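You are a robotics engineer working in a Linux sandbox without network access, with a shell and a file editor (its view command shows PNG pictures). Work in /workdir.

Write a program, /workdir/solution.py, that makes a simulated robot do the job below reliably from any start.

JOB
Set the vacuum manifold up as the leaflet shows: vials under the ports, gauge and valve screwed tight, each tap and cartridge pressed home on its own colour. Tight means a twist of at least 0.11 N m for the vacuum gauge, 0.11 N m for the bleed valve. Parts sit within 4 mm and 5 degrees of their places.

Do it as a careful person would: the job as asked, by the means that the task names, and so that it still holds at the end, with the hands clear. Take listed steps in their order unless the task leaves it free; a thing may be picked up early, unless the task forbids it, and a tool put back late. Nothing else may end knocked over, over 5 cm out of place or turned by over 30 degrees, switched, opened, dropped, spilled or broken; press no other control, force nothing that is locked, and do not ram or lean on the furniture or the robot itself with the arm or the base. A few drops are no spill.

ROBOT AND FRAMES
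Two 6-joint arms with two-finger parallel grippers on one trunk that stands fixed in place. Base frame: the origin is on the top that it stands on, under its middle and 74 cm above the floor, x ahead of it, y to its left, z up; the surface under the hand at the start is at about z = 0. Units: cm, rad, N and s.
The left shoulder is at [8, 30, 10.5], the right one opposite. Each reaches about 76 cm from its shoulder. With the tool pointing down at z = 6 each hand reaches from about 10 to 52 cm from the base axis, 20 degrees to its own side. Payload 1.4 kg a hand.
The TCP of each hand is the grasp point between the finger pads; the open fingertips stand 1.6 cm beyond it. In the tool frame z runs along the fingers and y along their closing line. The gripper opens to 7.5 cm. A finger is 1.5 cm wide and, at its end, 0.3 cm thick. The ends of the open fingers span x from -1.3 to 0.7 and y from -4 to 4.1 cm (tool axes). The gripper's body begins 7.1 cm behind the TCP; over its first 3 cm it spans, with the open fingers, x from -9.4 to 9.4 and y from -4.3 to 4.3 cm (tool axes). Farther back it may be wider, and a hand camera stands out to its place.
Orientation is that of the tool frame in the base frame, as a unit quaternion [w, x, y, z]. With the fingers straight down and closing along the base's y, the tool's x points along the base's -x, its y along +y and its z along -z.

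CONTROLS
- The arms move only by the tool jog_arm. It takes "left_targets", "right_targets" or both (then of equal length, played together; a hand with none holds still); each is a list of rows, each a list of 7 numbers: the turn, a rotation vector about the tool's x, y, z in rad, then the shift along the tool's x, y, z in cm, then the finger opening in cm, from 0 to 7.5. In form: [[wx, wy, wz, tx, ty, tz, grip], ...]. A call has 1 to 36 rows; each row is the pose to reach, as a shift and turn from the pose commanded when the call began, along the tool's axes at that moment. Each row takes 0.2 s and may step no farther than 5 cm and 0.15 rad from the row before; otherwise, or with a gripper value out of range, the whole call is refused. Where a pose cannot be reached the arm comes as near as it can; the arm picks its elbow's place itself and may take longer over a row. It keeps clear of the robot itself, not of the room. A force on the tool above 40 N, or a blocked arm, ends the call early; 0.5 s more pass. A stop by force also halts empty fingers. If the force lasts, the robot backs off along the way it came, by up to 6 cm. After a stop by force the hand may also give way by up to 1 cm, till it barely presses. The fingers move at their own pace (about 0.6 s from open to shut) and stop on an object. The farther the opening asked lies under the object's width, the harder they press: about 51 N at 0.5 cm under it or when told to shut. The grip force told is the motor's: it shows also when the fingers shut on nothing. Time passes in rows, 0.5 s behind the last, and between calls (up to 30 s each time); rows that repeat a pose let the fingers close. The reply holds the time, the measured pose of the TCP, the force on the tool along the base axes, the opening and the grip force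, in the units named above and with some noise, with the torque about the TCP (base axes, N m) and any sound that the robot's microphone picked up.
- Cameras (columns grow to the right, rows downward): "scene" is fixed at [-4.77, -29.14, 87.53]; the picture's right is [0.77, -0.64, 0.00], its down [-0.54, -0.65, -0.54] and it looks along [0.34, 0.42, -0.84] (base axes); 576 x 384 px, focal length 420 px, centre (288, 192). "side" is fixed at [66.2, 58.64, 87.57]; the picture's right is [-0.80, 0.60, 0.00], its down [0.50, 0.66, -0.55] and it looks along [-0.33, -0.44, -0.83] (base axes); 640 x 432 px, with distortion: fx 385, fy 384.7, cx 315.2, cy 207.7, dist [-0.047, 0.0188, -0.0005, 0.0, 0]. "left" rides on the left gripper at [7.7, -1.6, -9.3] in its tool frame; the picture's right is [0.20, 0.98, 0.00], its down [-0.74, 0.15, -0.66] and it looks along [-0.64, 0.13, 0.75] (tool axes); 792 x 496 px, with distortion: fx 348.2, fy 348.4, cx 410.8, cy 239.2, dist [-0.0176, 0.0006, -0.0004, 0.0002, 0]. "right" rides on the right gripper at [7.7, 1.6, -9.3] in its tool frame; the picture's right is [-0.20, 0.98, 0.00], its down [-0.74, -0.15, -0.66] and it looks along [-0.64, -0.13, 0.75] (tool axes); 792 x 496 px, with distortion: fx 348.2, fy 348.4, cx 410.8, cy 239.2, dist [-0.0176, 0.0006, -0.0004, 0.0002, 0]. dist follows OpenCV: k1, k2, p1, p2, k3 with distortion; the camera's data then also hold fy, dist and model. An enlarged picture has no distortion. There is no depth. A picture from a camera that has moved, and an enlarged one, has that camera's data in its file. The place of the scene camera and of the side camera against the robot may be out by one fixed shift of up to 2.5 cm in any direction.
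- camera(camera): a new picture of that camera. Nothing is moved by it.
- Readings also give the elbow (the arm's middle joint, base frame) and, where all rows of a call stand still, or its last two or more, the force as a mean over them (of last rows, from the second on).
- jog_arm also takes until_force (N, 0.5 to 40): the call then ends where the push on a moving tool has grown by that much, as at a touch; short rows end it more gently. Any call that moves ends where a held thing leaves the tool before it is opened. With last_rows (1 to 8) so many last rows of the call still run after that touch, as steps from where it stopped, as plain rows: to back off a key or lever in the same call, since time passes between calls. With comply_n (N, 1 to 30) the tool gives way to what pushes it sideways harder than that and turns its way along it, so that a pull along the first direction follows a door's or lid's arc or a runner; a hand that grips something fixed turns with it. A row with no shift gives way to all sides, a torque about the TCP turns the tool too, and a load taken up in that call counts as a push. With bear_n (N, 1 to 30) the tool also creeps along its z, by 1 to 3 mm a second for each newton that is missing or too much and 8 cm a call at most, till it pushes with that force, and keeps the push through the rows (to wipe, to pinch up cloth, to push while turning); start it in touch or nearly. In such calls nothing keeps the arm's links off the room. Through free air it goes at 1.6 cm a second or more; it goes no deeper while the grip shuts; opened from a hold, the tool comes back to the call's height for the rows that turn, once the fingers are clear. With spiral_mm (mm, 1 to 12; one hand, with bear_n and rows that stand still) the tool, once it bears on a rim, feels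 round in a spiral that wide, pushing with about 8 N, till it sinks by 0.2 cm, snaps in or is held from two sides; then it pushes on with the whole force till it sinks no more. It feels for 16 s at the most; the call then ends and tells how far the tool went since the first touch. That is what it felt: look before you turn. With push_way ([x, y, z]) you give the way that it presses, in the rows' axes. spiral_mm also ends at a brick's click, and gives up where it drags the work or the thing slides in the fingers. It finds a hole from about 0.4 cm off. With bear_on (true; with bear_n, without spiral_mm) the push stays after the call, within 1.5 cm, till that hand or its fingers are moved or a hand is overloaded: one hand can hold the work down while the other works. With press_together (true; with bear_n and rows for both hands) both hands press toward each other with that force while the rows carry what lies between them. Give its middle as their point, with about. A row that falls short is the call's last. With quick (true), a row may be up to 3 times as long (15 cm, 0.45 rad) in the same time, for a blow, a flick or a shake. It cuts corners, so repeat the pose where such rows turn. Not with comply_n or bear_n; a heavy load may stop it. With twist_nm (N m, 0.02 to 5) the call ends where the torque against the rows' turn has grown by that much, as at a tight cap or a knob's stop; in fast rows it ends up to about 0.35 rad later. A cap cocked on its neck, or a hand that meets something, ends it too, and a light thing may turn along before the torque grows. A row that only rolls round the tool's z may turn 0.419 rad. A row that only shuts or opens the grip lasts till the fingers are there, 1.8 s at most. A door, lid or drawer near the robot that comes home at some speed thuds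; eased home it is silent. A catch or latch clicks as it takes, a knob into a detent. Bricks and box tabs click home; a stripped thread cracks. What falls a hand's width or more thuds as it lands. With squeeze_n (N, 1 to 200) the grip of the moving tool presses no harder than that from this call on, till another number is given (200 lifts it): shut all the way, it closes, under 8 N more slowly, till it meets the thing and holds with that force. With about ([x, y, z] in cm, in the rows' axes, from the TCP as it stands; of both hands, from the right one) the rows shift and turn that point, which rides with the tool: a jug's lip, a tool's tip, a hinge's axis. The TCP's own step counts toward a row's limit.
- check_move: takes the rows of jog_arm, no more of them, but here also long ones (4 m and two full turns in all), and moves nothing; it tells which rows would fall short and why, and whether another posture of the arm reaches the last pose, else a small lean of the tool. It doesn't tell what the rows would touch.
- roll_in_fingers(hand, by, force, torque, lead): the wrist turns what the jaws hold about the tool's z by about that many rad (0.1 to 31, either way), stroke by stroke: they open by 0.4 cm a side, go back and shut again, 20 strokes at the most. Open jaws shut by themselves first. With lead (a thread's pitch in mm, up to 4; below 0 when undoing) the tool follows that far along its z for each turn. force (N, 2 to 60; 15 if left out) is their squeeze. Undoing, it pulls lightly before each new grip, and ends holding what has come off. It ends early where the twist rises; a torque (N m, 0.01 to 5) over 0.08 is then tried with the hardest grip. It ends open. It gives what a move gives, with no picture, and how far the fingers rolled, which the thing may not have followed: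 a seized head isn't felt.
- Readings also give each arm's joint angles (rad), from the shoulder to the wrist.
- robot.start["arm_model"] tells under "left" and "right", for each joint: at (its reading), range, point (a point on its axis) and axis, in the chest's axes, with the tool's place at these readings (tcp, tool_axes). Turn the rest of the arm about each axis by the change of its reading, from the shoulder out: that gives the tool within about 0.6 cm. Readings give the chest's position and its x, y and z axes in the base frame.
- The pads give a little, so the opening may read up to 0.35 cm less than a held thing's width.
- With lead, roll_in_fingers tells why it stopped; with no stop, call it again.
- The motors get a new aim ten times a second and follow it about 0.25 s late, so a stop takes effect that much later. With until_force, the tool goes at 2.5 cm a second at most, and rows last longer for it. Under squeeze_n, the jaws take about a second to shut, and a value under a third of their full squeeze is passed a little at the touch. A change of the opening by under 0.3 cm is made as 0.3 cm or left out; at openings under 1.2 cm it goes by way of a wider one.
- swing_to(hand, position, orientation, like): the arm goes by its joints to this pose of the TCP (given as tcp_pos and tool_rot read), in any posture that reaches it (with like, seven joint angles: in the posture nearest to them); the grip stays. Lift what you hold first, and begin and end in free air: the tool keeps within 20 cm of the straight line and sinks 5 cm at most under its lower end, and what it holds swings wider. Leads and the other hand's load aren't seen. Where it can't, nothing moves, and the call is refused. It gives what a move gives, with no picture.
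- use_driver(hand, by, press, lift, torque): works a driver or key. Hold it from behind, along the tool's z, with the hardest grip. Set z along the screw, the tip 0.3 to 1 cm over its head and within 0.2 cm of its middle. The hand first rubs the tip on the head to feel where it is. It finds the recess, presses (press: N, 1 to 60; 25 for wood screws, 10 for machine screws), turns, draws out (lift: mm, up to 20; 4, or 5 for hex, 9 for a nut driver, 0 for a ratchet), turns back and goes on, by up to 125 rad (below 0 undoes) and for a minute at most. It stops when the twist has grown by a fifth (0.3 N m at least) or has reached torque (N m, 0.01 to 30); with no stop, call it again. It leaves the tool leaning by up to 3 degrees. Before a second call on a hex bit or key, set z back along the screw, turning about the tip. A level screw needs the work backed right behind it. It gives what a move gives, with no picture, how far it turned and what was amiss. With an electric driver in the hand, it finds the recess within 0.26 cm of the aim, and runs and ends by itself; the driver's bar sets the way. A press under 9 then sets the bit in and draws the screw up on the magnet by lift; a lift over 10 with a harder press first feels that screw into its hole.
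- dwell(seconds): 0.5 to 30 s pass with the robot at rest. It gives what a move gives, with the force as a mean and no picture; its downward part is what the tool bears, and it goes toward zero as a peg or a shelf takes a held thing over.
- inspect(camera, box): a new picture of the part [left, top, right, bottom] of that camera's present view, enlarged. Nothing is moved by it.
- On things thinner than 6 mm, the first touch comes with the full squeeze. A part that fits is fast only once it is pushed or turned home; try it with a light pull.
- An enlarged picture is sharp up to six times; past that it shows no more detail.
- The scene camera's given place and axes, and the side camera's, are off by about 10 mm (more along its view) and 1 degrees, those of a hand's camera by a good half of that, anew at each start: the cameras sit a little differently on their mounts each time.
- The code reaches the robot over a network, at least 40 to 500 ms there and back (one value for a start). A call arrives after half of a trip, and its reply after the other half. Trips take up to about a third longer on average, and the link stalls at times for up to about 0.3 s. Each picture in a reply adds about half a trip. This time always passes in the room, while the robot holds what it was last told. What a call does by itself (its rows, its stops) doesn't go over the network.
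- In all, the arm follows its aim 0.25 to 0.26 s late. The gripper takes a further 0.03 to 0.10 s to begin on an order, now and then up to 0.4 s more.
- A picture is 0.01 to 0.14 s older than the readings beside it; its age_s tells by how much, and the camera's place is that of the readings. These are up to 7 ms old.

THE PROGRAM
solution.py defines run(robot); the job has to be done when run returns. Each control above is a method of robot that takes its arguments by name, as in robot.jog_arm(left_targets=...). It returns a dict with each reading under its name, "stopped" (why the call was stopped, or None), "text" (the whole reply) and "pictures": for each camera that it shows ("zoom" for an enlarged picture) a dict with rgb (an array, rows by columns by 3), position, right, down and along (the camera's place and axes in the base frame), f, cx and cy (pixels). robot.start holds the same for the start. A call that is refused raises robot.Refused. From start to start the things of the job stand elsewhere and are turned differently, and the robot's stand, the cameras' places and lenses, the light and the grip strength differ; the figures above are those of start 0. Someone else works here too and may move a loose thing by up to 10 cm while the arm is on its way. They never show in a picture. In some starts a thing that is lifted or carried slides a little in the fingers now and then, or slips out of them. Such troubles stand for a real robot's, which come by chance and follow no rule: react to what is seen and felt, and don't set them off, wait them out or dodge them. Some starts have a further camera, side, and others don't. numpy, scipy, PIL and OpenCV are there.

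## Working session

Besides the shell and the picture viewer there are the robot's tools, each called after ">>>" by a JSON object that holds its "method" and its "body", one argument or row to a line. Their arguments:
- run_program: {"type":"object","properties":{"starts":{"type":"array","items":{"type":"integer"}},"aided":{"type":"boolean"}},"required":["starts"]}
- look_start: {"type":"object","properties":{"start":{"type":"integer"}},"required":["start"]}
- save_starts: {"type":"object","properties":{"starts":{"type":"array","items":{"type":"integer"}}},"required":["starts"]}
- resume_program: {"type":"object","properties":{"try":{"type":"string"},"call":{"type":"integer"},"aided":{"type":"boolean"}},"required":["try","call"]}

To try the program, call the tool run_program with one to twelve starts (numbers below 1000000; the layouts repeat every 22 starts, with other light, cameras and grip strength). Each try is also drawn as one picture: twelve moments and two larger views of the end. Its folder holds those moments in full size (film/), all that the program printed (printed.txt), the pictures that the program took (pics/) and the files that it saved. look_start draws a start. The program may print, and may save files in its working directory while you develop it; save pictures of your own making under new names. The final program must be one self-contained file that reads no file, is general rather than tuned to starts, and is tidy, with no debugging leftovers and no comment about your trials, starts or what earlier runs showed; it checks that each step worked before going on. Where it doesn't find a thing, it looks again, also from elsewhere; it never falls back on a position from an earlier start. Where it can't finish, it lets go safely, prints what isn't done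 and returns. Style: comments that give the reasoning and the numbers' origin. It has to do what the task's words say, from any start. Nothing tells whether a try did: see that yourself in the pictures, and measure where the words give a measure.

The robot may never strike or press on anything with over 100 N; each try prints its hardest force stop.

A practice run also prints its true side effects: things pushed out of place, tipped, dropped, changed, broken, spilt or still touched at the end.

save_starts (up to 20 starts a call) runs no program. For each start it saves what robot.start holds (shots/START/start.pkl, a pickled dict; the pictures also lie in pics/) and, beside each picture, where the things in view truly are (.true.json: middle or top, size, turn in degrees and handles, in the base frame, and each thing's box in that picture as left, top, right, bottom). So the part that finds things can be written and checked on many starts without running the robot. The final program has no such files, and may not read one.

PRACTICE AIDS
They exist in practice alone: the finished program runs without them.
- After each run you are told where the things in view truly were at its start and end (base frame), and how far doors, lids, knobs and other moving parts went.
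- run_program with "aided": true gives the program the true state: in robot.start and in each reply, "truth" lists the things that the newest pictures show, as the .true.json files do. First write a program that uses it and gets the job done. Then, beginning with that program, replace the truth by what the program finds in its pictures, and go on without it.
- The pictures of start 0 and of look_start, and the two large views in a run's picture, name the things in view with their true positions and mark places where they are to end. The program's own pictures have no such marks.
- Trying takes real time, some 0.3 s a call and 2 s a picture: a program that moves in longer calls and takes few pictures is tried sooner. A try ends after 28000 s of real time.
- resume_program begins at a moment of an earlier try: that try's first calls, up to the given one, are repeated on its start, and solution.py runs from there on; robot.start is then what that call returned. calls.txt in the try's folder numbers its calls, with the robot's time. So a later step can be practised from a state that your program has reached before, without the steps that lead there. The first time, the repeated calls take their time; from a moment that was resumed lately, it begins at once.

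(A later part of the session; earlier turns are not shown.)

```bash
cd /workdir; cat src/m_job.py
```

```text
from l_fit import *  #dev
from harness import save, STATE, Tap  #dev
import traceback  #dev


# ======================================================================================
# Pressing home and screwing tight
# ======================================================================================

HOME = 0.13         # cm. A tap or a cartridge that has not snapped in rests 0.25 cm too high; the cameras tell 0.03.
TWIST = 0.18        # N m beyond the joints' friction: well over the 0.11 asked for, as that friction varies by 0.04
# The jaws slip at a twist of about 0.7 x squeeze x radius, and so cannot strip a thread.
SLIP, MOST_SLIP = 0.26, 0.45


class Fastener(Fitter):
    def press(self, arm):
        """Push the load home, and let it go in any case: it may be fast, and lifting it would lift the cover.
        Only a straight push takes, so what the soft arm has leant at one force is taken off at the next."""
        part = arm.load
        foot, upright, lean = inv(part.grip)[:3, 3], self.aim_for(arm, arm.tool), np.zeros(3)
        # Later tries push harder, and rock the part by 2 degrees in case it is not as upright as it looks.
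        pushes = [(8, 0), (14, 0), (19, 0)] + [(min(19 + 4 * part.presses, 30), 0.035)] * 4 * (part.presses > 0)
        part.presses += 1
        try:
            for k, (force, rock) in enumerate(pushes):
                self.check_load(arm)
                turned_by = pose(rot(lean + rock * rot(k * PI / 2 * EZ) @ EX))
                tool = shift(apply(arm.tool, foot)) @ turned_by @ pose(upright[:3, :3]) @ shift(-foot)
                try:
                    arm.push(force, foot, arm.model.solve(tool)[0])
                except Stopped:     # an arm that is wound up far counts as blocked, and goes slack
                    continue
                finally:  #dev
                    log("   press", force, self.from_seat(arm), arm.force, "lean", np.degrees(to_twist(arm.tool @ inv(upright))[:3]).round(1), "open", arm.opening)  #dev
                lean += 0.8 * np.clip(to_twist(upright @ inv(arm.tool))[:3], -0.05, 0.05) * (rock == 0)
            arm.push(0, foot)
            log("   eased", self.from_seat(arm), arm.force)  #dev
        finally:
            self.let_go(arm, shift(0, 0, HOME) @ upright @ inv(part.grip))

    def arc(self, arm, tool, axis, angles, opening):
        """Postures in which the tool has turned by these angles round an upright axis, and which of them are free."""
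        tools = shift(axis) @ turn(EZ, angles) @ shift(-axis) @ tool
        Q, reach = arm.model.solve(tools, 2)
        free = (reach > 0.07) & (arm.model.solve(shift(0, 0, 1) @ tools, 1)[1] > 0.04)
        if free.any():
            free[free] = self.world.room(arm, Q[free], opening, 0.5, [*self.fittings, *self.arms.values()])[0] > 0.3
        return Q, free & (np.abs(np.diff(Q, axis=0, prepend=Q[:1])).max(1) < 0.4)

    def start_thread(self, arm):
        """Turn the load as far as the grip that brought it lets it be turned, so that it stands safely."""
        foot = apply(arm.tool, inv(arm.load.grip)[:3, 3])
        Q, free = self.arc(arm, shift(0, 0, -0.8) @ arm.tool, foot, -0.1 * np.arange(30), arm.opening)
        Q = Q[:np.argmin(np.r_[free, False])]
        try:
            if len(Q):
                arm.follow(Q, False)
            log("   turned", len(Q) * 0.1, self.from_seat(arm), arm.force)  #dev
            arm.push(0, PAD)
        finally:
            self.let_go(arm)

    def best_stroke(self, part):
        """How far the part can be turned clockwise in one go, and the arm and the grip at the start of that."""
        grips, angles, strokes = GRIPS[part.kind], -0.13 * np.arange(75), []
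        M = shift(part.pose[:3, 3])
        for arm, k in itertools.product(self.arms.values(), np.flatnonzero((grips.slants < 1) & (grips.costs < 0.25))):
            free = self.arc(arm, M @ grips.poses[k], M[:3, 3], angles, grips.widths[k] + 1.8)[1]
            for first in np.flatnonzero(free & ~np.r_[False, free[:-1]]):
                count = np.argmin(np.r_[free[first:], False])
                spare = max(count - 24, 0) // 2
                angle, grip = 0.13 * (count - 2 * spare - 1), turn(EZ, angles[first + spare]) @ grips.poses[k]
                tried = sum(side == arm.side and norm(to_twist(inv(M @ grip) @ tool)[:3]) < 0.3 for side, tool in part.failed)
                strokes.append((np.log(angle + 0.01) - 1.2 * grips.slants[k] - grips.costs[k] - tried, angle, arm, grip))
        if not strokes or max(s[1] for s in strokes) < 0.3:
            raise NoWay(f"there is no room to turn the {part.name}")
        return max(strokes, key=lambda s: s[0])[1:]

    def screw(self, part):
        """Turn a fitting that stands in its boss, stroke by stroke, till it has borne the twist in two grips running."""
        angle, arm, grip = self.best_stroke(part)
        log("   strokes", arm.side, round(angle, 2), np.degrees(angle_between(grip[:3, 2], -EZ)).round())  #dev
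        radius = HOLDS[part.kind][0]
        part.width, opening = 2 * radius, 2 * radius + 1.8
        angles = np.linspace(0, -angle, int(angle / 0.12) + 3)
        tools = shift(part.pose[:3, 3]) @ turn(EZ, [0, -angle / 2, -angle]) @ grip
        part.failed.append((arm.side, tools[0]))
        self.reach(arm, shift(0, 0, 2.5) @ tools[0], opening)
        self.watch(arm, part, tools)
        frictions, slip, passed, borne = [0.07], SLIP, 0, 0
        try:
            for n in range(int(32 / angle) + 8):        # the thread takes 16 to 19 rad
                sight = self.measure(arm, part)
                if not sight.anchored:
                    raise Displaced("the manifold is not where it was seen")
                if not sight.found or sight.aside > 0.35 or sight.tilt > 0.2:
                    part.pose = None
                    raise Trouble(f"the {part.name} does not stand in its boss")
                if borne >= 2 and sight.height < 0.13:
                    return self.done(part)
                axis = np.r_[self.places[part].pose[:2, 3], part.pose[2, 3]]
                tool = shift(axis) @ grip
                if n:       # the way back, with open jaws, tells how much of the torque that is read is friction
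                    arm.follow(self.arc(arm, tool, axis, angles[:passed][::-1], opening)[0])
                    frictions.append(abs(arm.torque[2]))
                else:
                    arm.move(tool, 0.45)
                arm.settle(tool, PAD, 0.15, 3)
                arm.set_grip(0, slip / (0.007 * radius))
                if not is_between_jaws(arm, part):
                    raise Trouble(f"the jaws have not shut on the {part.name}")
                # Aiming 0.6 cm too low presses the thread in with about 3 N.
                Q = self.arc(arm, shift(0, 0, -np.clip(2 * sight.height, 0, 0.6)) @ tool, axis, angles, opening)[0]
                # Jaws that slip for long walk off the part, so near the end the twist is read every half radian.
                passed, twists = 0, []
                for piece in np.array_split(Q, int(angle / (0.55 if sight.height < 0.2 else 1.5)) + 1):
                    arm.follow(piece, False)
                    passed, twists = passed + len(piece), twists + [arm.torque[2] - np.median(frictions)]
                    if twists[-1] > TWIST:
                        break
                log("   stroke", n, "slip", round(slip, 2), "open", arm.opening, "twist", np.array(twists), "friction", round(frictions[-1], 2), "force", arm.force)  #dev
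                arm.set_grip(opening)
                borne = borne + 1 if twists[-1] > TWIST else 0
                if not borne and sight.height < 0.06 and twists[-1] > 0.4 * TWIST:      # the jaws slip too early
                    slip = min(1.25 * slip, MOST_SLIP)
            raise Trouble(f"the {part.name} does not get tight")
        finally:
            arm.set_grip(opening)
            if part.pose is not None:
                self.draw_off(arm, part)

    def done(self, part):
        """Note that a part is in its place. What is fast stands exactly on its seat."""
        log("SET", part.name)  #dev
        if part.kind in FASTENED:
            seat = self.places[part].pose
            part.pose = seat @ turn(EZ, yaw_of(inv(seat) @ part.pose))
        self.built.append(part)


# ======================================================================================
# The job
# ======================================================================================

class Job(Fastener):
    def putting(self, arm, part):
        place = self.places[part]
        mouth = apply(place.pose, EZ * place.depth)

        def poor_view(tools, Q):
            # The hand's own camera has to look down on the place.
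            return 2.5 * np.clip((0.45 - unit(apply(tools, arm.model.mount[:3, 3]) - mouth)[:, 2]) / 0.3, 0, 1)

        return Options(self.world, arm, part, place.pose, False, place.lift, extra=poor_view)

    def put_costs(self, part):
        holder, part.holder = part.holder, None
        costs = {arm: self.putting(arm, part).cost + GRIPS[part.kind].costs for arm in self.arms.values()}
        part.holder = holder
        return costs

    def plan(self, part, puts=None):
        """The cost, the arm to take the part with, and what each grip will cost later on.
        With a grip that does not suit its place, the part is put down on the way and taken anew."""
        puts, plans = puts or self.put_costs(part), []
        regrip = min(min(cost.min() for cost in puts.values()), 20) + 4.5 + 3 * part.regrips
        for arm in self.arms.values():
            later = np.minimum(puts[arm], regrip + GRIPS[part.kind].costs)
            plans.append((self.best_grip(arm, part, later).cost, arm, later))
        return min(plans, key=lambda plan: plan[0])

    def plan_aside(self, part):
        """As plan, for a part that is only to be put elsewhere."""
        return self.plan(part, {arm: GRIPS[part.kind].costs for arm in self.arms.values()})

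    def free_spots(self, arm, part, count):
        """Random level poses on the bench that have room for the part, the roomiest more often."""
        P = self.bench_points()
        tank = box(*(span(half + 3) for half in TANK_HALF), (0, TANK_TOP)).moved(self.tank.pose)
        solids = self.world.fixed + self.world.solids([part]) + [tank]
        room = np.min([s.gap(P) - 3 * (s.centre[2] + s.extent[2] > 5) for s in solids], 0)
        far = norm(P[:, :2] - [8, 30 * SIDES[arm.side]], axis=1)
        size = 12.5 if part.kind not in KINDS else 5.5 if part.kind in ("cartridge", "vial") else 3.5
        weight = (np.clip(room - size + 1, 0, 5) + 1e-6) * (far > 14) * (far < 55)
        return shift(RANDOM.choice(P, count, p=weight / weight.sum()) * [1, 1, 0]) @ turn(EZ, RANDOM.uniform(-PI, PI, count))

    def stage(self, arm):
        """Put the load down where one of the hands can take it in a better grip."""
        part, found = arm.load, []
        puts = self.put_costs(part)
        if all(np.isinf(cost).all() for cost in puts.values()):
            puts = {each: GRIPS[part.kind].costs for each in puts}
        # Its safest way to rest comes first. The others are for when the grip, or the next one, does not allow that.
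        for rest in KINDS[part.kind].poses if part.kind in KINDS else [np.eye(4)]:
            first = len(found)
            for M in self.free_spots(arm, part, 250) @ rest:
                if sum(f[0] < 30 for f in found[first:]) >= 8 or len(found) >= first + 30:
                    break
                down = Options(self.world, arm, part, M, False, 3)
                if np.isfinite(down.cost[0]):
                    again = min((Options(self.world, each, part, M, True, 4, np.isfinite(cost)).cost + cost).min()
                                for each, cost in puts.items())
                    found.append((down.cost[0] + min(again, 30) + 0.02 * norm(M[:3, 3] - arm.tool[:3, 3]), down.tool[0], M))
            if any(f[0] < 7 for f in found):
                break
        if not found:
            raise NoWay(f"there is no spot to put the {part.name} down")
        cost, tool, M = min(found, key=lambda f: f[0])
        log("stage", part.name, len(found), "cost", round(cost, 1), middle_of(part, M), "slope", round(M[2, 2], 2))  #dev
        self.put_down(arm, tool, M)
        part.regrips += 1

    def fit_in(self, arm, tool):
        part = arm.load
        part.failed.append((arm.side, tool))
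        part.misses += 1
        tool = self.set_in(arm, tool)
        if part.kind in BOSSES:
            return self.start_thread(arm)
        if part.kind in ("tap", "cartridge"):
            self.press(arm)
        else:
            arm.move(shift(0, 0, -0.4) @ tool, 0.45, False)
            log("   down", self.from_seat(arm), "force", arm.force)  #dev
            arm.push(0, PAD)
            self.let_go(arm)
        self.accept(arm, part)

    def accept(self, arm, part):
        """Look whether a part that was let go sits in its place."""
        sight = self.measure(arm, part)
        if not sight.found:
            self.watch(arm, part, [arm.tool])
            sight = self.measure(arm, part)
        # A vial's height is hard to see; one that has caught on the rack's middle plate stands 0.8 cm too high.
        too_high = sight.height > {"vial": 0.55, "rack": 0.35, "cover": 0.3}.get(part.kind, HOME)
        if not sight.found and part.kind != "vial":
            part.pose = None
        if part.pose is None or too_high or sight.aside > 0.4 or sight.tilt > (0.12 if part.kind in KINDS else 0.04):
            raise Trouble(f"the {part.name} does not sit in its place")
        self.done(part)

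    def has_entered(self, part):
        """Whether a part that is to be fastened stands in its hole. It may be fast, so it must not be lifted."""
        if part.pose is None or part.kind not in FASTENED:
            return False
        sight = Sight(inv(self.places[part].pose) @ part.pose)
        return sight.aside < 0.35 and sight.height < self.places[part].depth + 0.15 and sight.tilt < 0.2

    def fasten(self, part):
        if part.kind in BOSSES:
            return self.screw(part)
        costs = GRIPS[part.kind].costs
        arm = min(self.arms.values(), key=lambda arm: self.best_grip(arm, part, costs, 1).cost)
        self.grasp(arm, part, costs, 1)
        self.watch(arm, part, [arm.tool])
        self.measure(arm, part)
        self.press(arm)
        self.accept(arm, part)

    def seek(self, part):
        """Look for a part round where it was last, on the manifold too, and then on the whole bench."""
        bench, last = self.bench_points(), part.last_seen
        lid = apply(self.tank.pose, lattice([-10, -5, 0], [10, 5, 0], 2.5).reshape(-1, 3))
        lid[:, 2] = TANK_TOP + 2 if self.cover in self.built else TANK_FLOOR + RACK_TOP + 0.8
        everywhere = np.vstack([bench, lid])
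        areas = [] if last is None else [everywhere[norm(everywhere[:, :2] - last[:2], axis=1) < 14]]
        for P in areas + [bench]:
            self.pictures = []
            if P is bench:
                for side in SIDES:
                    self.look_over(P, side, 5)
            else:
                self.look_at(P, 3)
            self.search([part], P, 3)
            if part.pose is not None:
                return
        raise Trouble(f"the {part.name} was not found")

    def seek_manifold(self):
        top = self.cover if self.cover in self.built else self.tank
        before, self.pictures = top.pose, []
        P = before[:3, 3] + lattice([-15, -15, 4], [15, 15, 4], 3).reshape(-1, 3)
        self.look_at(P, 3, distance=(32, 48), but=self.built)
        try:
            self.search([top], P, 3, before[2, 3])
        finally:
            now, top.pose = top.pose, before
        if now is None:
            raise Trouble("the manifold was not found")
        # Its ends look alike, but nobody has turned it round.
        self.move_manifold(now @ turn(EZ, PI * (np.cos(yaw_of(now) - yaw_of(before)) < 0)) @ inv(before))

    def loose(self):
        return [t for t in (self.rack, self.cover, *self.parts) if t not in self.built and t.pose is not None]

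    def hemmed_in(self):
        """A part that lies so near the tank that the cover would keep the hands from it."""
        near = [t for t in self.loose() if t.kind in KINDS and min(s.gap(middle_of(t)) for s in self.tank.solids) < 10]
        before, self.cover.pose = self.cover.pose, self.places[self.cover].pose
        costs = [self.plan_aside(t)[0] for t in near]
        self.cover.pose = before
        return [t for t, cost in zip(near, costs) if cost > 5 and self.plan_aside(t)[0] < cost - 1.5]

    def advance(self, parts):
        """Do the next thing toward setting these parts in."""
        for arm in self.arms.values():
            if arm.load is not None:
                options = self.putting(arm, arm.load) if arm.load in parts and arm.load.misses < 2 else None
                return self.fit_in(arm, options.tool[0]) if options and np.isfinite(options.cost[0]) else self.stage(arm)
        for part in filter(self.has_entered, parts):
            return self.fasten(part)
        for part in self.hemmed_in() if self.cover in parts else ():
            log("HEMMED", part.name)  #dev
            return self.take(self.plan_aside(part)[1], part, GRIPS[part.kind].costs)
        plans = []
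        for part in parts:
            if part.pose is not None and not any(plan[0] < 5 for plan in plans):
                plans.append((*self.plan(part), part))
        if all(np.isinf(plan[0]) for plan in plans):
            for part in parts:
                if part.pose is None:
                    return self.seek(part)
            # What is left lies too close to other things: clear the nearest of these away.
            middle = middle_of(parts[0])
            near = sorted((min(s.gap(middle) for s in t.solids), n, t) for n, t in enumerate(self.loose()) if t is not parts[0])
            plans = [(cost + gap, arm, later, t) for gap, _, t in near[:3] if gap < 9 for cost, arm, later in [self.plan_aside(t)]]
        cost, arm, later, part = min(plans, key=lambda plan: plan[0], default=(np.inf,) * 4)
        if np.isinf(cost):
            name, parts[0].pose = parts[0].name, None       # a new look may show that it lies otherwise
            raise NoWay(f"no grip on the {name}")
        log("PLAN", part.name, round(cost, 1))  #dev
        self.take(arm, part, later)

    def recover(self, trouble):
        for arm in self.arms.values():
            if arm.adrift:
                arm.set_grip(arm.grip)      # for a reading of the jaws at rest
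                arm.anchor()
            part = arm.load
            if part is not None and not is_between_jaws(arm, part):
                part.pose = arm.tool @ inv(part.grip)
                part.holder = arm.load = part.pose = None
                arm.set_grip(min(part.width + 1.5, 7.5))
        if isinstance(trouble, Displaced):
            self.seek_manifold()

    def steps(self):
        """In the leaflet's order."""
        return [self.rack], self.vials, [self.cover], self.fittings, self.taps, self.cartridges

    def do_step(self, step):
        """Set these parts in, and tell whether that has worked. A part needs two or three moves if all goes well."""
        trouble = None
        for _ in range(10 + 6 * len(step)):
            parts = [p for p in step if p not in self.built]
            parts = [p for p in parts if self.places[p].base in self.built]  #dev
            if not parts or STATE["clock"] > STATE["until"]:  #dev
                break  #dev
            try:
                save(self, f"s{STATE['calls']}")  #dev
                self.recover(trouble)
                trouble = None
                self.advance(parts)
            except (Trouble, ValueError) as error:      # the latter from a fit that has broken down
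                log("TROUBLE", error if isinstance(error, Trouble) else traceback.format_exc())  #dev
                print("Trying again:", error)
                trouble = error
            if all(part in self.built for part in step):
                return True
        return STATE["clock"] < STATE["until"]  #dev
        return False

    def withdraw(self):
        """Put down what is still held, and take both hands clear of the work."""
        for arm in 2 * sorted(self.arms.values(), key=lambda arm: arm.load is not None):
            try:
                self.recover(None)
                if arm.load is not None:
                    self.stage(arm)
                self.park(arm)
            except Trouble as trouble:
                print("While leaving:", trouble)


def run(robot):
    robot = Tap(robot)  #dev
    job = Job(robot)
    try:
        job.look_round()
        log("missing", [t.name for t in job.world.things.values() if t.pose is None])  #dev
        save(job, "survey")  #dev
        all(job.do_step(step) for step in job.steps())
    except Trouble as trouble:
        print("Giving up:", trouble)
    except Exception:  #dev
        log(traceback.format_exc())  #dev
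    finally:
        job.withdraw()
    left = [part.name for step in job.steps() for part in step if part not in job.built]
    print("Not done: " + ", ".join(left) if left else "The manifold is set up.")
    log("END", left)  #dev
```

```bash
cd /workdir; cat src/k_hands.py src/l_fit.py
```

```text
from j_survey import *  #dev
from harness import trace, tw, said, truth  #dev


# ======================================================================================
# Taking things up and putting them down
# ======================================================================================

def covariance_in(M, about, covariance):
    """A covariance of twists in the frame about, as one of twists in the frame M."""
    A = adjoint(inv(M) @ about)
    return A @ covariance @ A.T


def outer_points(thing, M):
    return apply(M, thing.balls[::len(thing.balls) // 30 + 1, :3])


def is_between_jaws(arm, thing):
    """The pads give by up to 0.35 cm."""
    return max(thing.width - 0.5, 0.1) < arm.opening < thing.width + 0.3


PAD = np.array([0, 0, 0.7])         # the middle of what the pads grip with
# How far a thing may sit in the jaws from where it was meant to (tool axes): the pads hold it best across.
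IN_JAWS = spread([1.5, 4, 1.5], [0.2, 0.06, 0.2])
Grasp = collections.namedtuple("Grasp", "cost tool opening grip width")


class Hands(Scout):
    def close_up(self, arm, P, margin):
        middle = (P.min(0) + P.max(0)) / 2
        radius = norm(P - middle, axis=1).max() + margin
        return self.eyes.take(arm, middle, radius) if radius < 9 else self.eyes.take(arm)

    def sought(self, thing, M, picture, prior, far=0.0):
        """Fit a thing to one picture. If it is not where it is expected, try up to far cm round there."""
        screens = self.world.screens(picture, [thing])
        reach = min(0.1 + 2.5 * point_doubt(thing.balls[:, :3], prior), 1)
        best = fit(thing.shape, M, [picture], prior, narrowing(reach, 0.1), lambda p: screens)
        if best.score < 0.5 and far:
            for guess in slide(thing.shape, M, picture, far, screens, 2):
                # The slide is across the picture; the prior tells how much of it is depth.
                ray = apply(inv(M), middle_of(thing, guess)) - apply(inv(M), picture.pose[:3, 3])
                move, stiff = (inv(M) @ guess)[:3, 3], np.linalg.inv(covariance_in(shift(middle_of(thing, M)) @ pose(M[:3, :3]), M, prior)[3:, 3:])
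                guess = M @ shift(move - ray * (ray @ stiff @ move) / (ray @ stiff @ ray))
                result = fit(thing.shape, guess, [picture], prior, narrowing(reach, 0.1), lambda p: screens)
                best = result if result.score > best.score + 0.1 else best
        trace(f"{thing.name} {best.score:.2f} {best.seen}", picture, (thing, best.pose))  #dev
        return best

    def post(self, arm, P, solids, merit):
        """Bring a hand to where its camera shows the points P past the solids. merit(sides): what a side is worth."""
        middle = P.mean(0)
        Q, cameras = (np.concatenate([[now], new]) for now, new in zip((arm.q, arm.model.camera(arm.q)), self.eyes.lookouts(arm, middle)))
        rays = cameras[:, :3, 3] - middle
        worth = merit(unit(rays)) * np.minimum(28 / norm(rays, axis=1), 1) ** 0.7 - 0.05 * np.abs(Q - arm.q).max(1)
        worth[0] *= 1.4         # staying saves a move
        k = np.flatnonzero(worth > 0)
        gap, low = self.world.room(arm, Q[k], arm.grip, 2, load=carried(arm))
        k = k[(gap >= np.where(k, 2, 1)) & (low > HEADROOM)]
        k = k[np.argsort(-worth[k] * RANDOM.uniform(0.5, 1, len(k)) * (1 + (k == 0)))[:120]]
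        worth = worth[k] * self.eyes.shown(arm.side, cameras[k], P, arm.grip, [s for s in solids if s.gap(middle) < 45]).mean(1)
        for n in np.argsort(-worth)[:5]:
            if k[n] == 0 or self.go(arm, Q[k[n]], None):
                log("   post", arm.side, "stays" * int(k[n] == 0), len(Q), len(k), "worth", round(worth[n], 2), "far", round(norm(rays[k[n]])), "up", round(unit(rays[k[n]])[2], 2))  #dev
                return

    def hover(self, arm, thing, tool, opening):
        """Go to where the hand's camera shows a thing: just short of the grip, as the arm errs alike there."""
        backs = np.array([d * unit(EZ - share * tool[:3, 2]) for d in (9, 6.5, 4) for share in (0, 0.6, 2, 20)])
        Q, reach = arm.model.solve(shift(backs) @ tool)
        gap, low = self.world.room(arm, Q, opening, 1, self.world.arms.values())
        P, screens = outer_points(thing, thing.pose), self.world.opaque([thing])
        shown = self.eyes.shown(arm.side, arm.model.camera(Q), P, opening, screens).mean(1)
        k = (shown + 0.04 * backs[:, 2] + 0.5 * gap - 9 * (reach < 0.03) - 9 * (gap < 0.05)).argmax()
        if shown[k] > 0.45:
            return self.reach(arm, shift(backs[k]) @ tool, opening)
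        self.park(self.other(arm))
        self.post(arm, P, screens, lambda sides: sides[:, 2])

    def best_grip(self, arm, thing, costs, lift=4, extra=None):
        """The cheapest grip on a thing where it is. costs: what each of its grips will cost later on."""
        found = []
        for askew in (False, True):
            options = Options(self.world, arm, thing, thing.pose, True, lift, np.isfinite(costs), extra, askew)
            k = (options.cost + costs).argmin()
            found.append(Grasp(options.cost[k] + costs[k], options.tool[k], options.opening[k], options.grip[k],
                               GRIPS[thing.kind].widths[k]))
            stands = thing.kind not in KINDS or thing.pose[2, 2] > 0.8
            if options.cost[k] < 4.5 or stands:
                break
        return min(found, key=lambda grasp: grasp.cost)

    def grasp(self, arm, thing, costs, lift):
        """Look at a thing closely and shut the jaws on it."""
        def chosen(extra=None):
            grasp = self.best_grip(arm, thing, costs, lift, extra)
            if np.isinf(grasp.cost):
                raise NoWay(f"no grip on the {thing.name}")
            thing.failed.append((arm.side, grasp.tool))
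            return grasp

        grasp = chosen()
        self.hover(arm, thing, grasp.tool, grasp.opening)
        picture = self.close_up(arm, outer_points(thing, thing.pose), 2)
        prior = spread([3, 3, 8], [0.25, 0.25, 0.08]) if thing.kind in KINDS else spread([0.3, 0.3, 2], [0.3, 0.3, 0.08])
        result = self.sought(thing, thing.pose, picture, covariance_in(thing.pose, shift(middle_of(thing)), prior), 2)
        log("take", thing.name, arm.side, "slant", round(np.degrees(angle_between(grasp.grip[:3, 2], -EZ))), "width", grasp.width, "open", round(grasp.opening, 1), "askew", round(np.degrees(norm(to_twist(inv(thing.pose @ grasp.grip) @ grasp.tool)[:3]))), "score", round(result.score, 2), result.seen, "moved", middle_of(thing, result.pose) - middle_of(thing), "at", middle_of(thing))  #dev
        wrong = thing.colour and paint_on(thing, result.pose, [View(picture, picture.robot)]) < 0.08
        log("   paint", thing.colour and round(paint_on(thing, result.pose, [View(picture, picture.robot)]), 2))  #dev
        if result.score < 0.38 or result.seen < 15 or wrong:
            thing.pose = None
            raise Trouble(f"the {thing.name} is not where it was seen")
        thing.failed.pop()
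        thing.pose = result.pose
        grasp = chosen(lambda tools, Q: 1.2 * np.abs(Q - arm.q).max(1))
        thing.width, arm.grip = grasp.width, grasp.opening
        self.close_on(arm, thing, grasp.tool, HOLDS[thing.kind][3])
        thing.holder, thing.grip, thing.misses, arm.load = arm, grasp.grip, 0, thing
        return grasp.tool

    def take(self, arm, thing, costs):
        arm.move(shift(0, 0, 3.5) @ self.grasp(arm, thing, costs, 4), 0.7, False)
        self.look_at_load(arm)
        thing.failed.pop()

    def close_on(self, arm, thing, tool, squeeze):
        """Lower the open jaws round a thing, to this tool pose, and shut them."""
        top = max(s.centre[2] + s.extent[2] for s in thing.solids) - tool[2, 3] + TIP + 0.5
        above, spare = shift(0, 0, np.clip(top, 1.5, 4)) @ tool, (arm.grip - thing.width) / 2
        for _ in range(3):
            glide(self.world, arm, above)
            arm.settle(above, PAD, min(0.4 * spare, 0.2), 4)
            arm.move(shift(0, 0, -0.05) @ tool, 0.45, False)
            first = miss = arm.miss(tool, PAD)
            if miss[2] < 0.5:       # else a finger has landed on something
                miss = arm.settle(tool, PAD, 0.15, 3, 1.3, False)
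            log("   close on", first, miss, "spare", round(spare, 2))  #dev
            if miss[2] < 0.2 and norm(miss) < 0.4:
                break
        else:
            arm.move(above, free=False)
            raise Trouble(f"the jaws do not get round the {thing.name}")
        arm.set_grip(0, squeeze)
        log("   opening", arm.opening, "want", thing.width)  #dev
        if not is_between_jaws(arm, thing):
            arm.set_grip(thing.width + 2 * spare)
            arm.move(above, free=False)
            raise Trouble(f"the jaws have not shut on the {thing.name} as they should")

    def check_load(self, arm):
        if not is_between_jaws(arm, arm.load):
            raise Trouble(f"the {arm.load.name} is not in the jaws as it should be")

    def look_at_load(self, arm):
        """See how the thing sits in the jaws."""
        thing = arm.load
        self.check_load(arm)
        M = arm.tool @ inv(thing.grip)
        picture = self.close_up(arm, outer_points(thing, M), 1.2)
        tool = arm.model.tool(picture.q)
        result = self.sought(thing, tool @ inv(thing.grip), picture, covariance_in(np.eye(4), thing.grip, IN_JAWS), 1.5)
        log("   in hand", round(result.score, 2), result.seen, tw(to_twist(inv(tool) @ result.pose @ thing.grip)), "opening", arm.opening)  #dev
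        if result.score > 0.35:
            thing.grip = inv(result.pose) @ tool

    def let_go(self, arm, M=None, spare=0.45):
        """Open the jaws and draw them up off the thing, which stays at M."""
        thing = arm.load
        thing.pose = arm.tool @ inv(thing.grip) if M is None else M
        arm.set_grip(thing.width + 2 * spare)
        thing.holder = arm.load = None
        self.draw_off(arm, thing)

    def draw_off(self, arm, thing):
        top = max(s.centre[2] + s.extent[2] for s in thing.solids) - arm.tool[2, 3] + TIP + 0.6
        # Straight up may be out of reach or blocked: then back along the fingers.
        best = []
        for share in (0, 0.7, 20):
            Q, reach = arm.model.solve(shift(np.outer(np.linspace(0.4, np.clip(top, 2, 5), 8), unit(EZ - share * arm.tool[:3, 2]))) @ arm.tool)
            gap = self.world.room(arm, Q, arm.grip, 0.5)[0]
            Q = Q[:np.argmax(np.r_[(reach < 0.01) | (gap < min(gap[0], 0.2) - 0.15), True])]
            best = Q if len(Q) > len(best) else best
        if len(best):
            arm.follow(best, False)

    def put_down(self, arm, tool, M):
        """Lay or stand the load on the bench, at M."""
        thing = arm.load
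        thing.failed.append((arm.side, tool))
        self.reach(arm, shift(0, 0, 2.5) @ tool)
        self.look_at_load(arm)
        # What has slid in the jaws is to touch the bench all the same.
        held = tool @ inv(thing.grip)
        lowest = foot_height(thing, held)
        arm.move(shift(0, 0, -lowest - 0.1) @ tool, 0.35, False)
        self.check_load(arm)
        self.let_go(arm, M)
        thing.failed.pop()
from k_hands import *  #dev


# ======================================================================================
# Setting a part into its place, watched by both hands' cameras
# ======================================================================================

FASTENED = ("gauge", "valve", "tap", "cartridge")


class Displaced(Trouble):
    """The manifold has to be found anew."""


class Place:
    """Where a part belongs: on base, at seat in that thing's frame. marks: the things that show where the seat is.
    Heights above the seat: at depth its foot meets the mouth, under inside it has found the hole, at lift it is free."""

    def __init__(self, base, seat, inside, depth, lift, marks):
        self.base, self.seat, self.marks = base, seat, marks
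        self.inside, self.depth, self.lift = inside, depth, lift

    @property
    def pose(self):
        return self.base.pose @ self.seat


class Sight:
    """A part's pose in its seat's frame. found, anchored: whether the part, and what it belongs on, were seen."""

    def __init__(self, offset, found=True, anchored=True):
        self.found, self.anchored = found, anchored
        self.aside, self.height, self.tilt = norm(offset[:2, 3]), offset[2, 3], angle_between(offset[:3, 2], EZ)


class Fitter(Hands):
    def __init__(self, robot):
        super().__init__(robot)
        self.built = [self.tank]
        self.make_places()

    def make_places(self):
        tank, rack, cover = self.tank, self.rack, self.cover
        self.places = {rack: Place(tank, shift(0, 0, TANK_FLOOR), 8.6, TANK_TOP - TANK_FLOOR, 10.4, [tank]),
                       cover: Place(tank, shift(0, 0, TANK_TOP - COVER_UNDER), 1.1, COVER_UNDER, 3.5, [tank, rack])}
        for vial, tap, cartridge, port in zip(self.vials, self.taps, self.cartridges, PORTS):
            self.places[vial] = Place(rack, shift(*port, VIAL_SEAT), 3.5, RACK_TOP - VIAL_SEAT, 9.5, [rack])
            self.places[tap] = Place(cover, flat(*port, -PI / 2, PORT_TOP - 0.78), 0.52, 0.78, 2.2, [cover])
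            self.places[cartridge] = Place(tap, shift(0, 0, 3.58 - 0.75), 0.52, 0.75, 2.2, [cover, tap])
        for fitting in self.fittings:
            self.places[fitting] = Place(cover, shift(*BOSSES[fitting.kind], BOSS_TOP - SCREWED_IN), 0.52, 0.56, 2.1, [cover])

    def move_manifold(self, move):
        for thing in self.built:
            thing.pose = move @ thing.pose

    def watch(self, arm, part, tools):
        """Bring the other hand to where its camera shows the part's place, while this one goes through these poses."""
        place = self.places[part]
        if part.kind in KINDS:
            P = apply(place.pose, EZ * place.depth) + np.r_[np.outer([0.25, 0.8, 1.5, 2.2], EZ), circle(0, 0, 0.1, 1.2, 4)[:, :3]]
        else:
            P = apply(self.tank.pose, rectangle(span(11.5), span(6), TANK_TOP + 0.3, 4, 2)[:, :3])
        arm.planned = list(arm.model.solve(np.array(tools))[0])
        own = unit(arm.model.camera(arm.planned[0])[:3, 3] - P.mean(0)) * [1, 1, 0]

        def merit(sides):
            # This hand's camera cannot tell how far along its view a thing lies; the watcher has to, from the side.
            across = np.abs(np.cross(sides, own)[:, 2]) / max(norm(own), 0.3)
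            lowest = 0.2 if part.kind in KINDS else 0.45        # only from above does a plate show how it is turned
            return (0.35 + across) * (1 - 0.4 * sides[:, 2] ** 2) * np.clip((sides[:, 2] - lowest) / 0.1 + 1, 0, 1)

        try:
            self.post(self.other(arm), P, arm.solids(arm.planned[0]) + self.world.fixed + self.world.opaque([part]), merit)
        finally:
            arm.planned = []

    def measure(self, arm, part, loose=1.0):
        """Picture the part and its place from both hands. Returns the part's pose in the frame of its seat.

        Three twists are unknown: of the part in the jaws, of the manifold, and of the watcher's camera against this
        hand's. Each fit of one thing to one picture narrows them down, as in a Kalman filter."""
        place, held = self.places[part], part.holder is arm
        seat = place.pose
        M = arm.tool @ inv(part.grip) if held else part.pose
        x, P = np.zeros(18), np.zeros((18, 18))
        P[:6, :6] = covariance_in(np.eye(4), part.grip, IN_JAWS * loose) if held else spread(3, [0.1, 0.1, 0.3])
        P[6:12, 6:12], P[12:, 12:] = spread([0.4, 0.4, 1], [0.25, 0.25, 0.15]) * loose, spread(0.4, 0.25)
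        mouth = apply(seat, EZ * place.depth)
        found = set()
        scores = []  #dev
        for camera in (arm, self.other(arm)):
            if part.kind in KINDS:
                view = np.array([mouth, middle_of(part, M), apply(M, EZ * 0)])
                picture = self.close_up(camera, view, 2.5 if camera is arm else 3.5)
            else:
                picture = self.eyes.take(camera, mouth, 13) if camera is not arm else self.eyes.take(arm)
            if held and camera is arm:
                M = arm.model.tool(picture.q) @ inv(part.grip)
            for thing in [part, *place.marks] if camera is arm else [*place.marks, part]:
                start = M if thing is part else thing.pose
                J, to_thing = np.zeros((6, 18)), adjoint(inv(start) @ seat)
                J[:, :6] = np.eye(6) * (thing is part)
                J[:, 6:12], J[:, 12:] = to_thing * (thing is not part), to_thing * (camera is not arm)
                expected = start @ from_twist(J @ x)
                # One picture is not to be believed beyond the shapes' own errors: 1 % in depth, 0.015 cm across.
                aim = middle_of(part, M) if thing is part else mouth
                ray = aim - picture.pose[:3, 3]
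                noise = spread(0.7 if thing.kind in KINDS else 0.15, [0.015, 0.015, 0.008 * norm(ray)])
                S = J @ P @ J.T + covariance_in(start, frame(ray, [0.3, 0.5, 0.1], aim), noise)
                in_front = part.shape.placed(M @ from_twist(x[:6])) if held and thing is not part and part.kind != "vial" else []
                before, picture.robot = picture.robot, picture.robot + in_front
                result = self.sought(thing, expected, picture, S, 1.5 * (thing is place.marks[0]))
                picture.robot = before
                change = to_twist(inv(expected) @ result.pose)
                surprise = change @ np.linalg.solve(S, change)
                scores.append((round(float(result.score), 2), int(result.seen), int(surprise)))  #dev
                # The farther a fit lies from what was expected, the better it has to be.
                if result.score > 0.3 + min(surprise / 80, 0.2) and result.seen > 12:
                    found.add(thing)
                    gain = P @ J.T @ np.linalg.inv(S)
                    x = x + gain @ change
                    P = P - gain @ (S - np.linalg.inv(np.linalg.inv(S) + result.info)) @ gain.T
        self.move_manifold(seat @ from_twist(x[6:12]) @ inv(seat))
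        if held:
            part.grip = trued(inv(from_twist(x[:6])) @ part.grip)
        else:
            part.pose = M @ from_twist(x[:6])
        offset = inv(place.pose) @ M @ from_twist(x[:6])
        J = np.c_[adjoint(inv(seat) @ M), -np.eye(6), np.zeros((6, 6))]  #dev
        J = (adjoint(inv(shift(offset[:3, 3]))) @ J)[3:]  #dev
        doubt = np.sqrt(np.diag(J @ P @ J.T))  #dev
        log("   measure", scores, "grip", tw(x[:6]), "base", tw(x[6:12]), "cam", tw(x[12:]), "\n        offset", offset[:3, 3], "tilt", np.degrees(offset[:2, 2]).round(1), "yaw", round(np.degrees(yaw_of(offset)), 1), "doubt", doubt)  #dev
        return Sight(offset, part in found, bool(found - {part}))

    def aim_for(self, arm, tool):
        """The tool pose that puts the load on its seat. A round part keeps the turn that it has at the pose tool."""
        part = arm.load
        seat = self.places[part].pose
        if part.kind in KINDS:
            seat = seat @ turn(EZ, yaw_of(inv(seat) @ tool @ inv(part.grip)))
        return seat @ part.grip

    def from_seat(self, arm):
        """Where the load's foot is in the frame of its seat, by the joints' readings."""
        return (inv(self.places[arm.load].pose) @ arm.tool @ inv(arm.load.grip))[:3, 3]

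    def line_up(self, arm, tool):
        """Carry the load to just over its place. Returns the tool's pose at the seat, and the rise to the hover."""
        part, place = arm.load, self.places[arm.load]
        self.reach(arm, shift(0, 0, place.lift) @ tool)
        self.check_load(arm)
        hover = shift(0, 0, min(place.lift, place.depth + 1.4))
        self.watch(arm, part, [hover @ tool, tool])
        if part.kind == "vial":     # it has to be right before it sinks under the tank's rim
            self.look_at_load(arm)
        for _ in range(3):
            tool = self.aim_for(arm, tool)
            if norm(arm.miss(hover @ tool, inv(part.grip)[:3, 3])) > 0.4:
                arm.move(hover @ tool, 0.6)
            sight = self.measure(arm, part)
            self.check_load(arm)
            if not sight.anchored:
                raise Displaced("the manifold is not where it was seen")
            if sight.aside < 0.5 and sight.tilt < 0.06 and sight.height > place.depth + 0.5:
                break
        return tool, hover

    def set_in(self, arm, tool):
        """Lower the load's foot into its hole. Returns the tool's pose at the seat.

        A descent ends about 0.12 cm off and the holes take a part from about 0.2 cm off, so now and then it lands
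        on the rim. That does no harm: the cameras tell where it has landed, and it is lifted and lowered again."""
        part, place = arm.load, self.places[arm.load]
        tool, hover = self.line_up(arm, tool)
        drift = np.zeros(3)
        for k in range(8):
            tool, foot = self.aim_for(arm, tool), inv(part.grip)[:3, 3]
            # Should the cameras be wrong alike each time, later tries feel round the aim.
            aim = shift(0.2 * (k > 2) * np.array([np.cos(2.4 * k), np.sin(2.4 * k), 0]) - drift) @ tool
            if k:
                arm.move(hover @ aim, 0.6, False)
            start = arm.settle(hover @ aim, foot, 0.08, 4, 0.15)
            arm.move(shift(0, 0, place.inside - 0.8) @ aim, 0.35, False)
            drift += 0.4 * (arm.miss(aim, foot) - start - drift) * [1, 1, 0]
            left = self.from_seat(arm)
            log("   peck", k, "start", start, "left", left, "force", arm.force)  #dev
            self.check_load(arm)
            if place.inside > 1 and left[2] < place.inside - 0.2:
                return tool
            sight = self.measure(arm, part, 0.5)
            # A thread sinks in so little that its place has to tell; anything else cannot be so low outside its hole.
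            if sight.height < place.inside and sight.aside < (0.2 if part.kind in BOSSES else 0.45):
                return self.aim_for(arm, tool)
        arm.move(shift(0, 0, place.lift) @ tool, 0.6, False)
        raise Trouble(f"the {part.name} does not go in")
```

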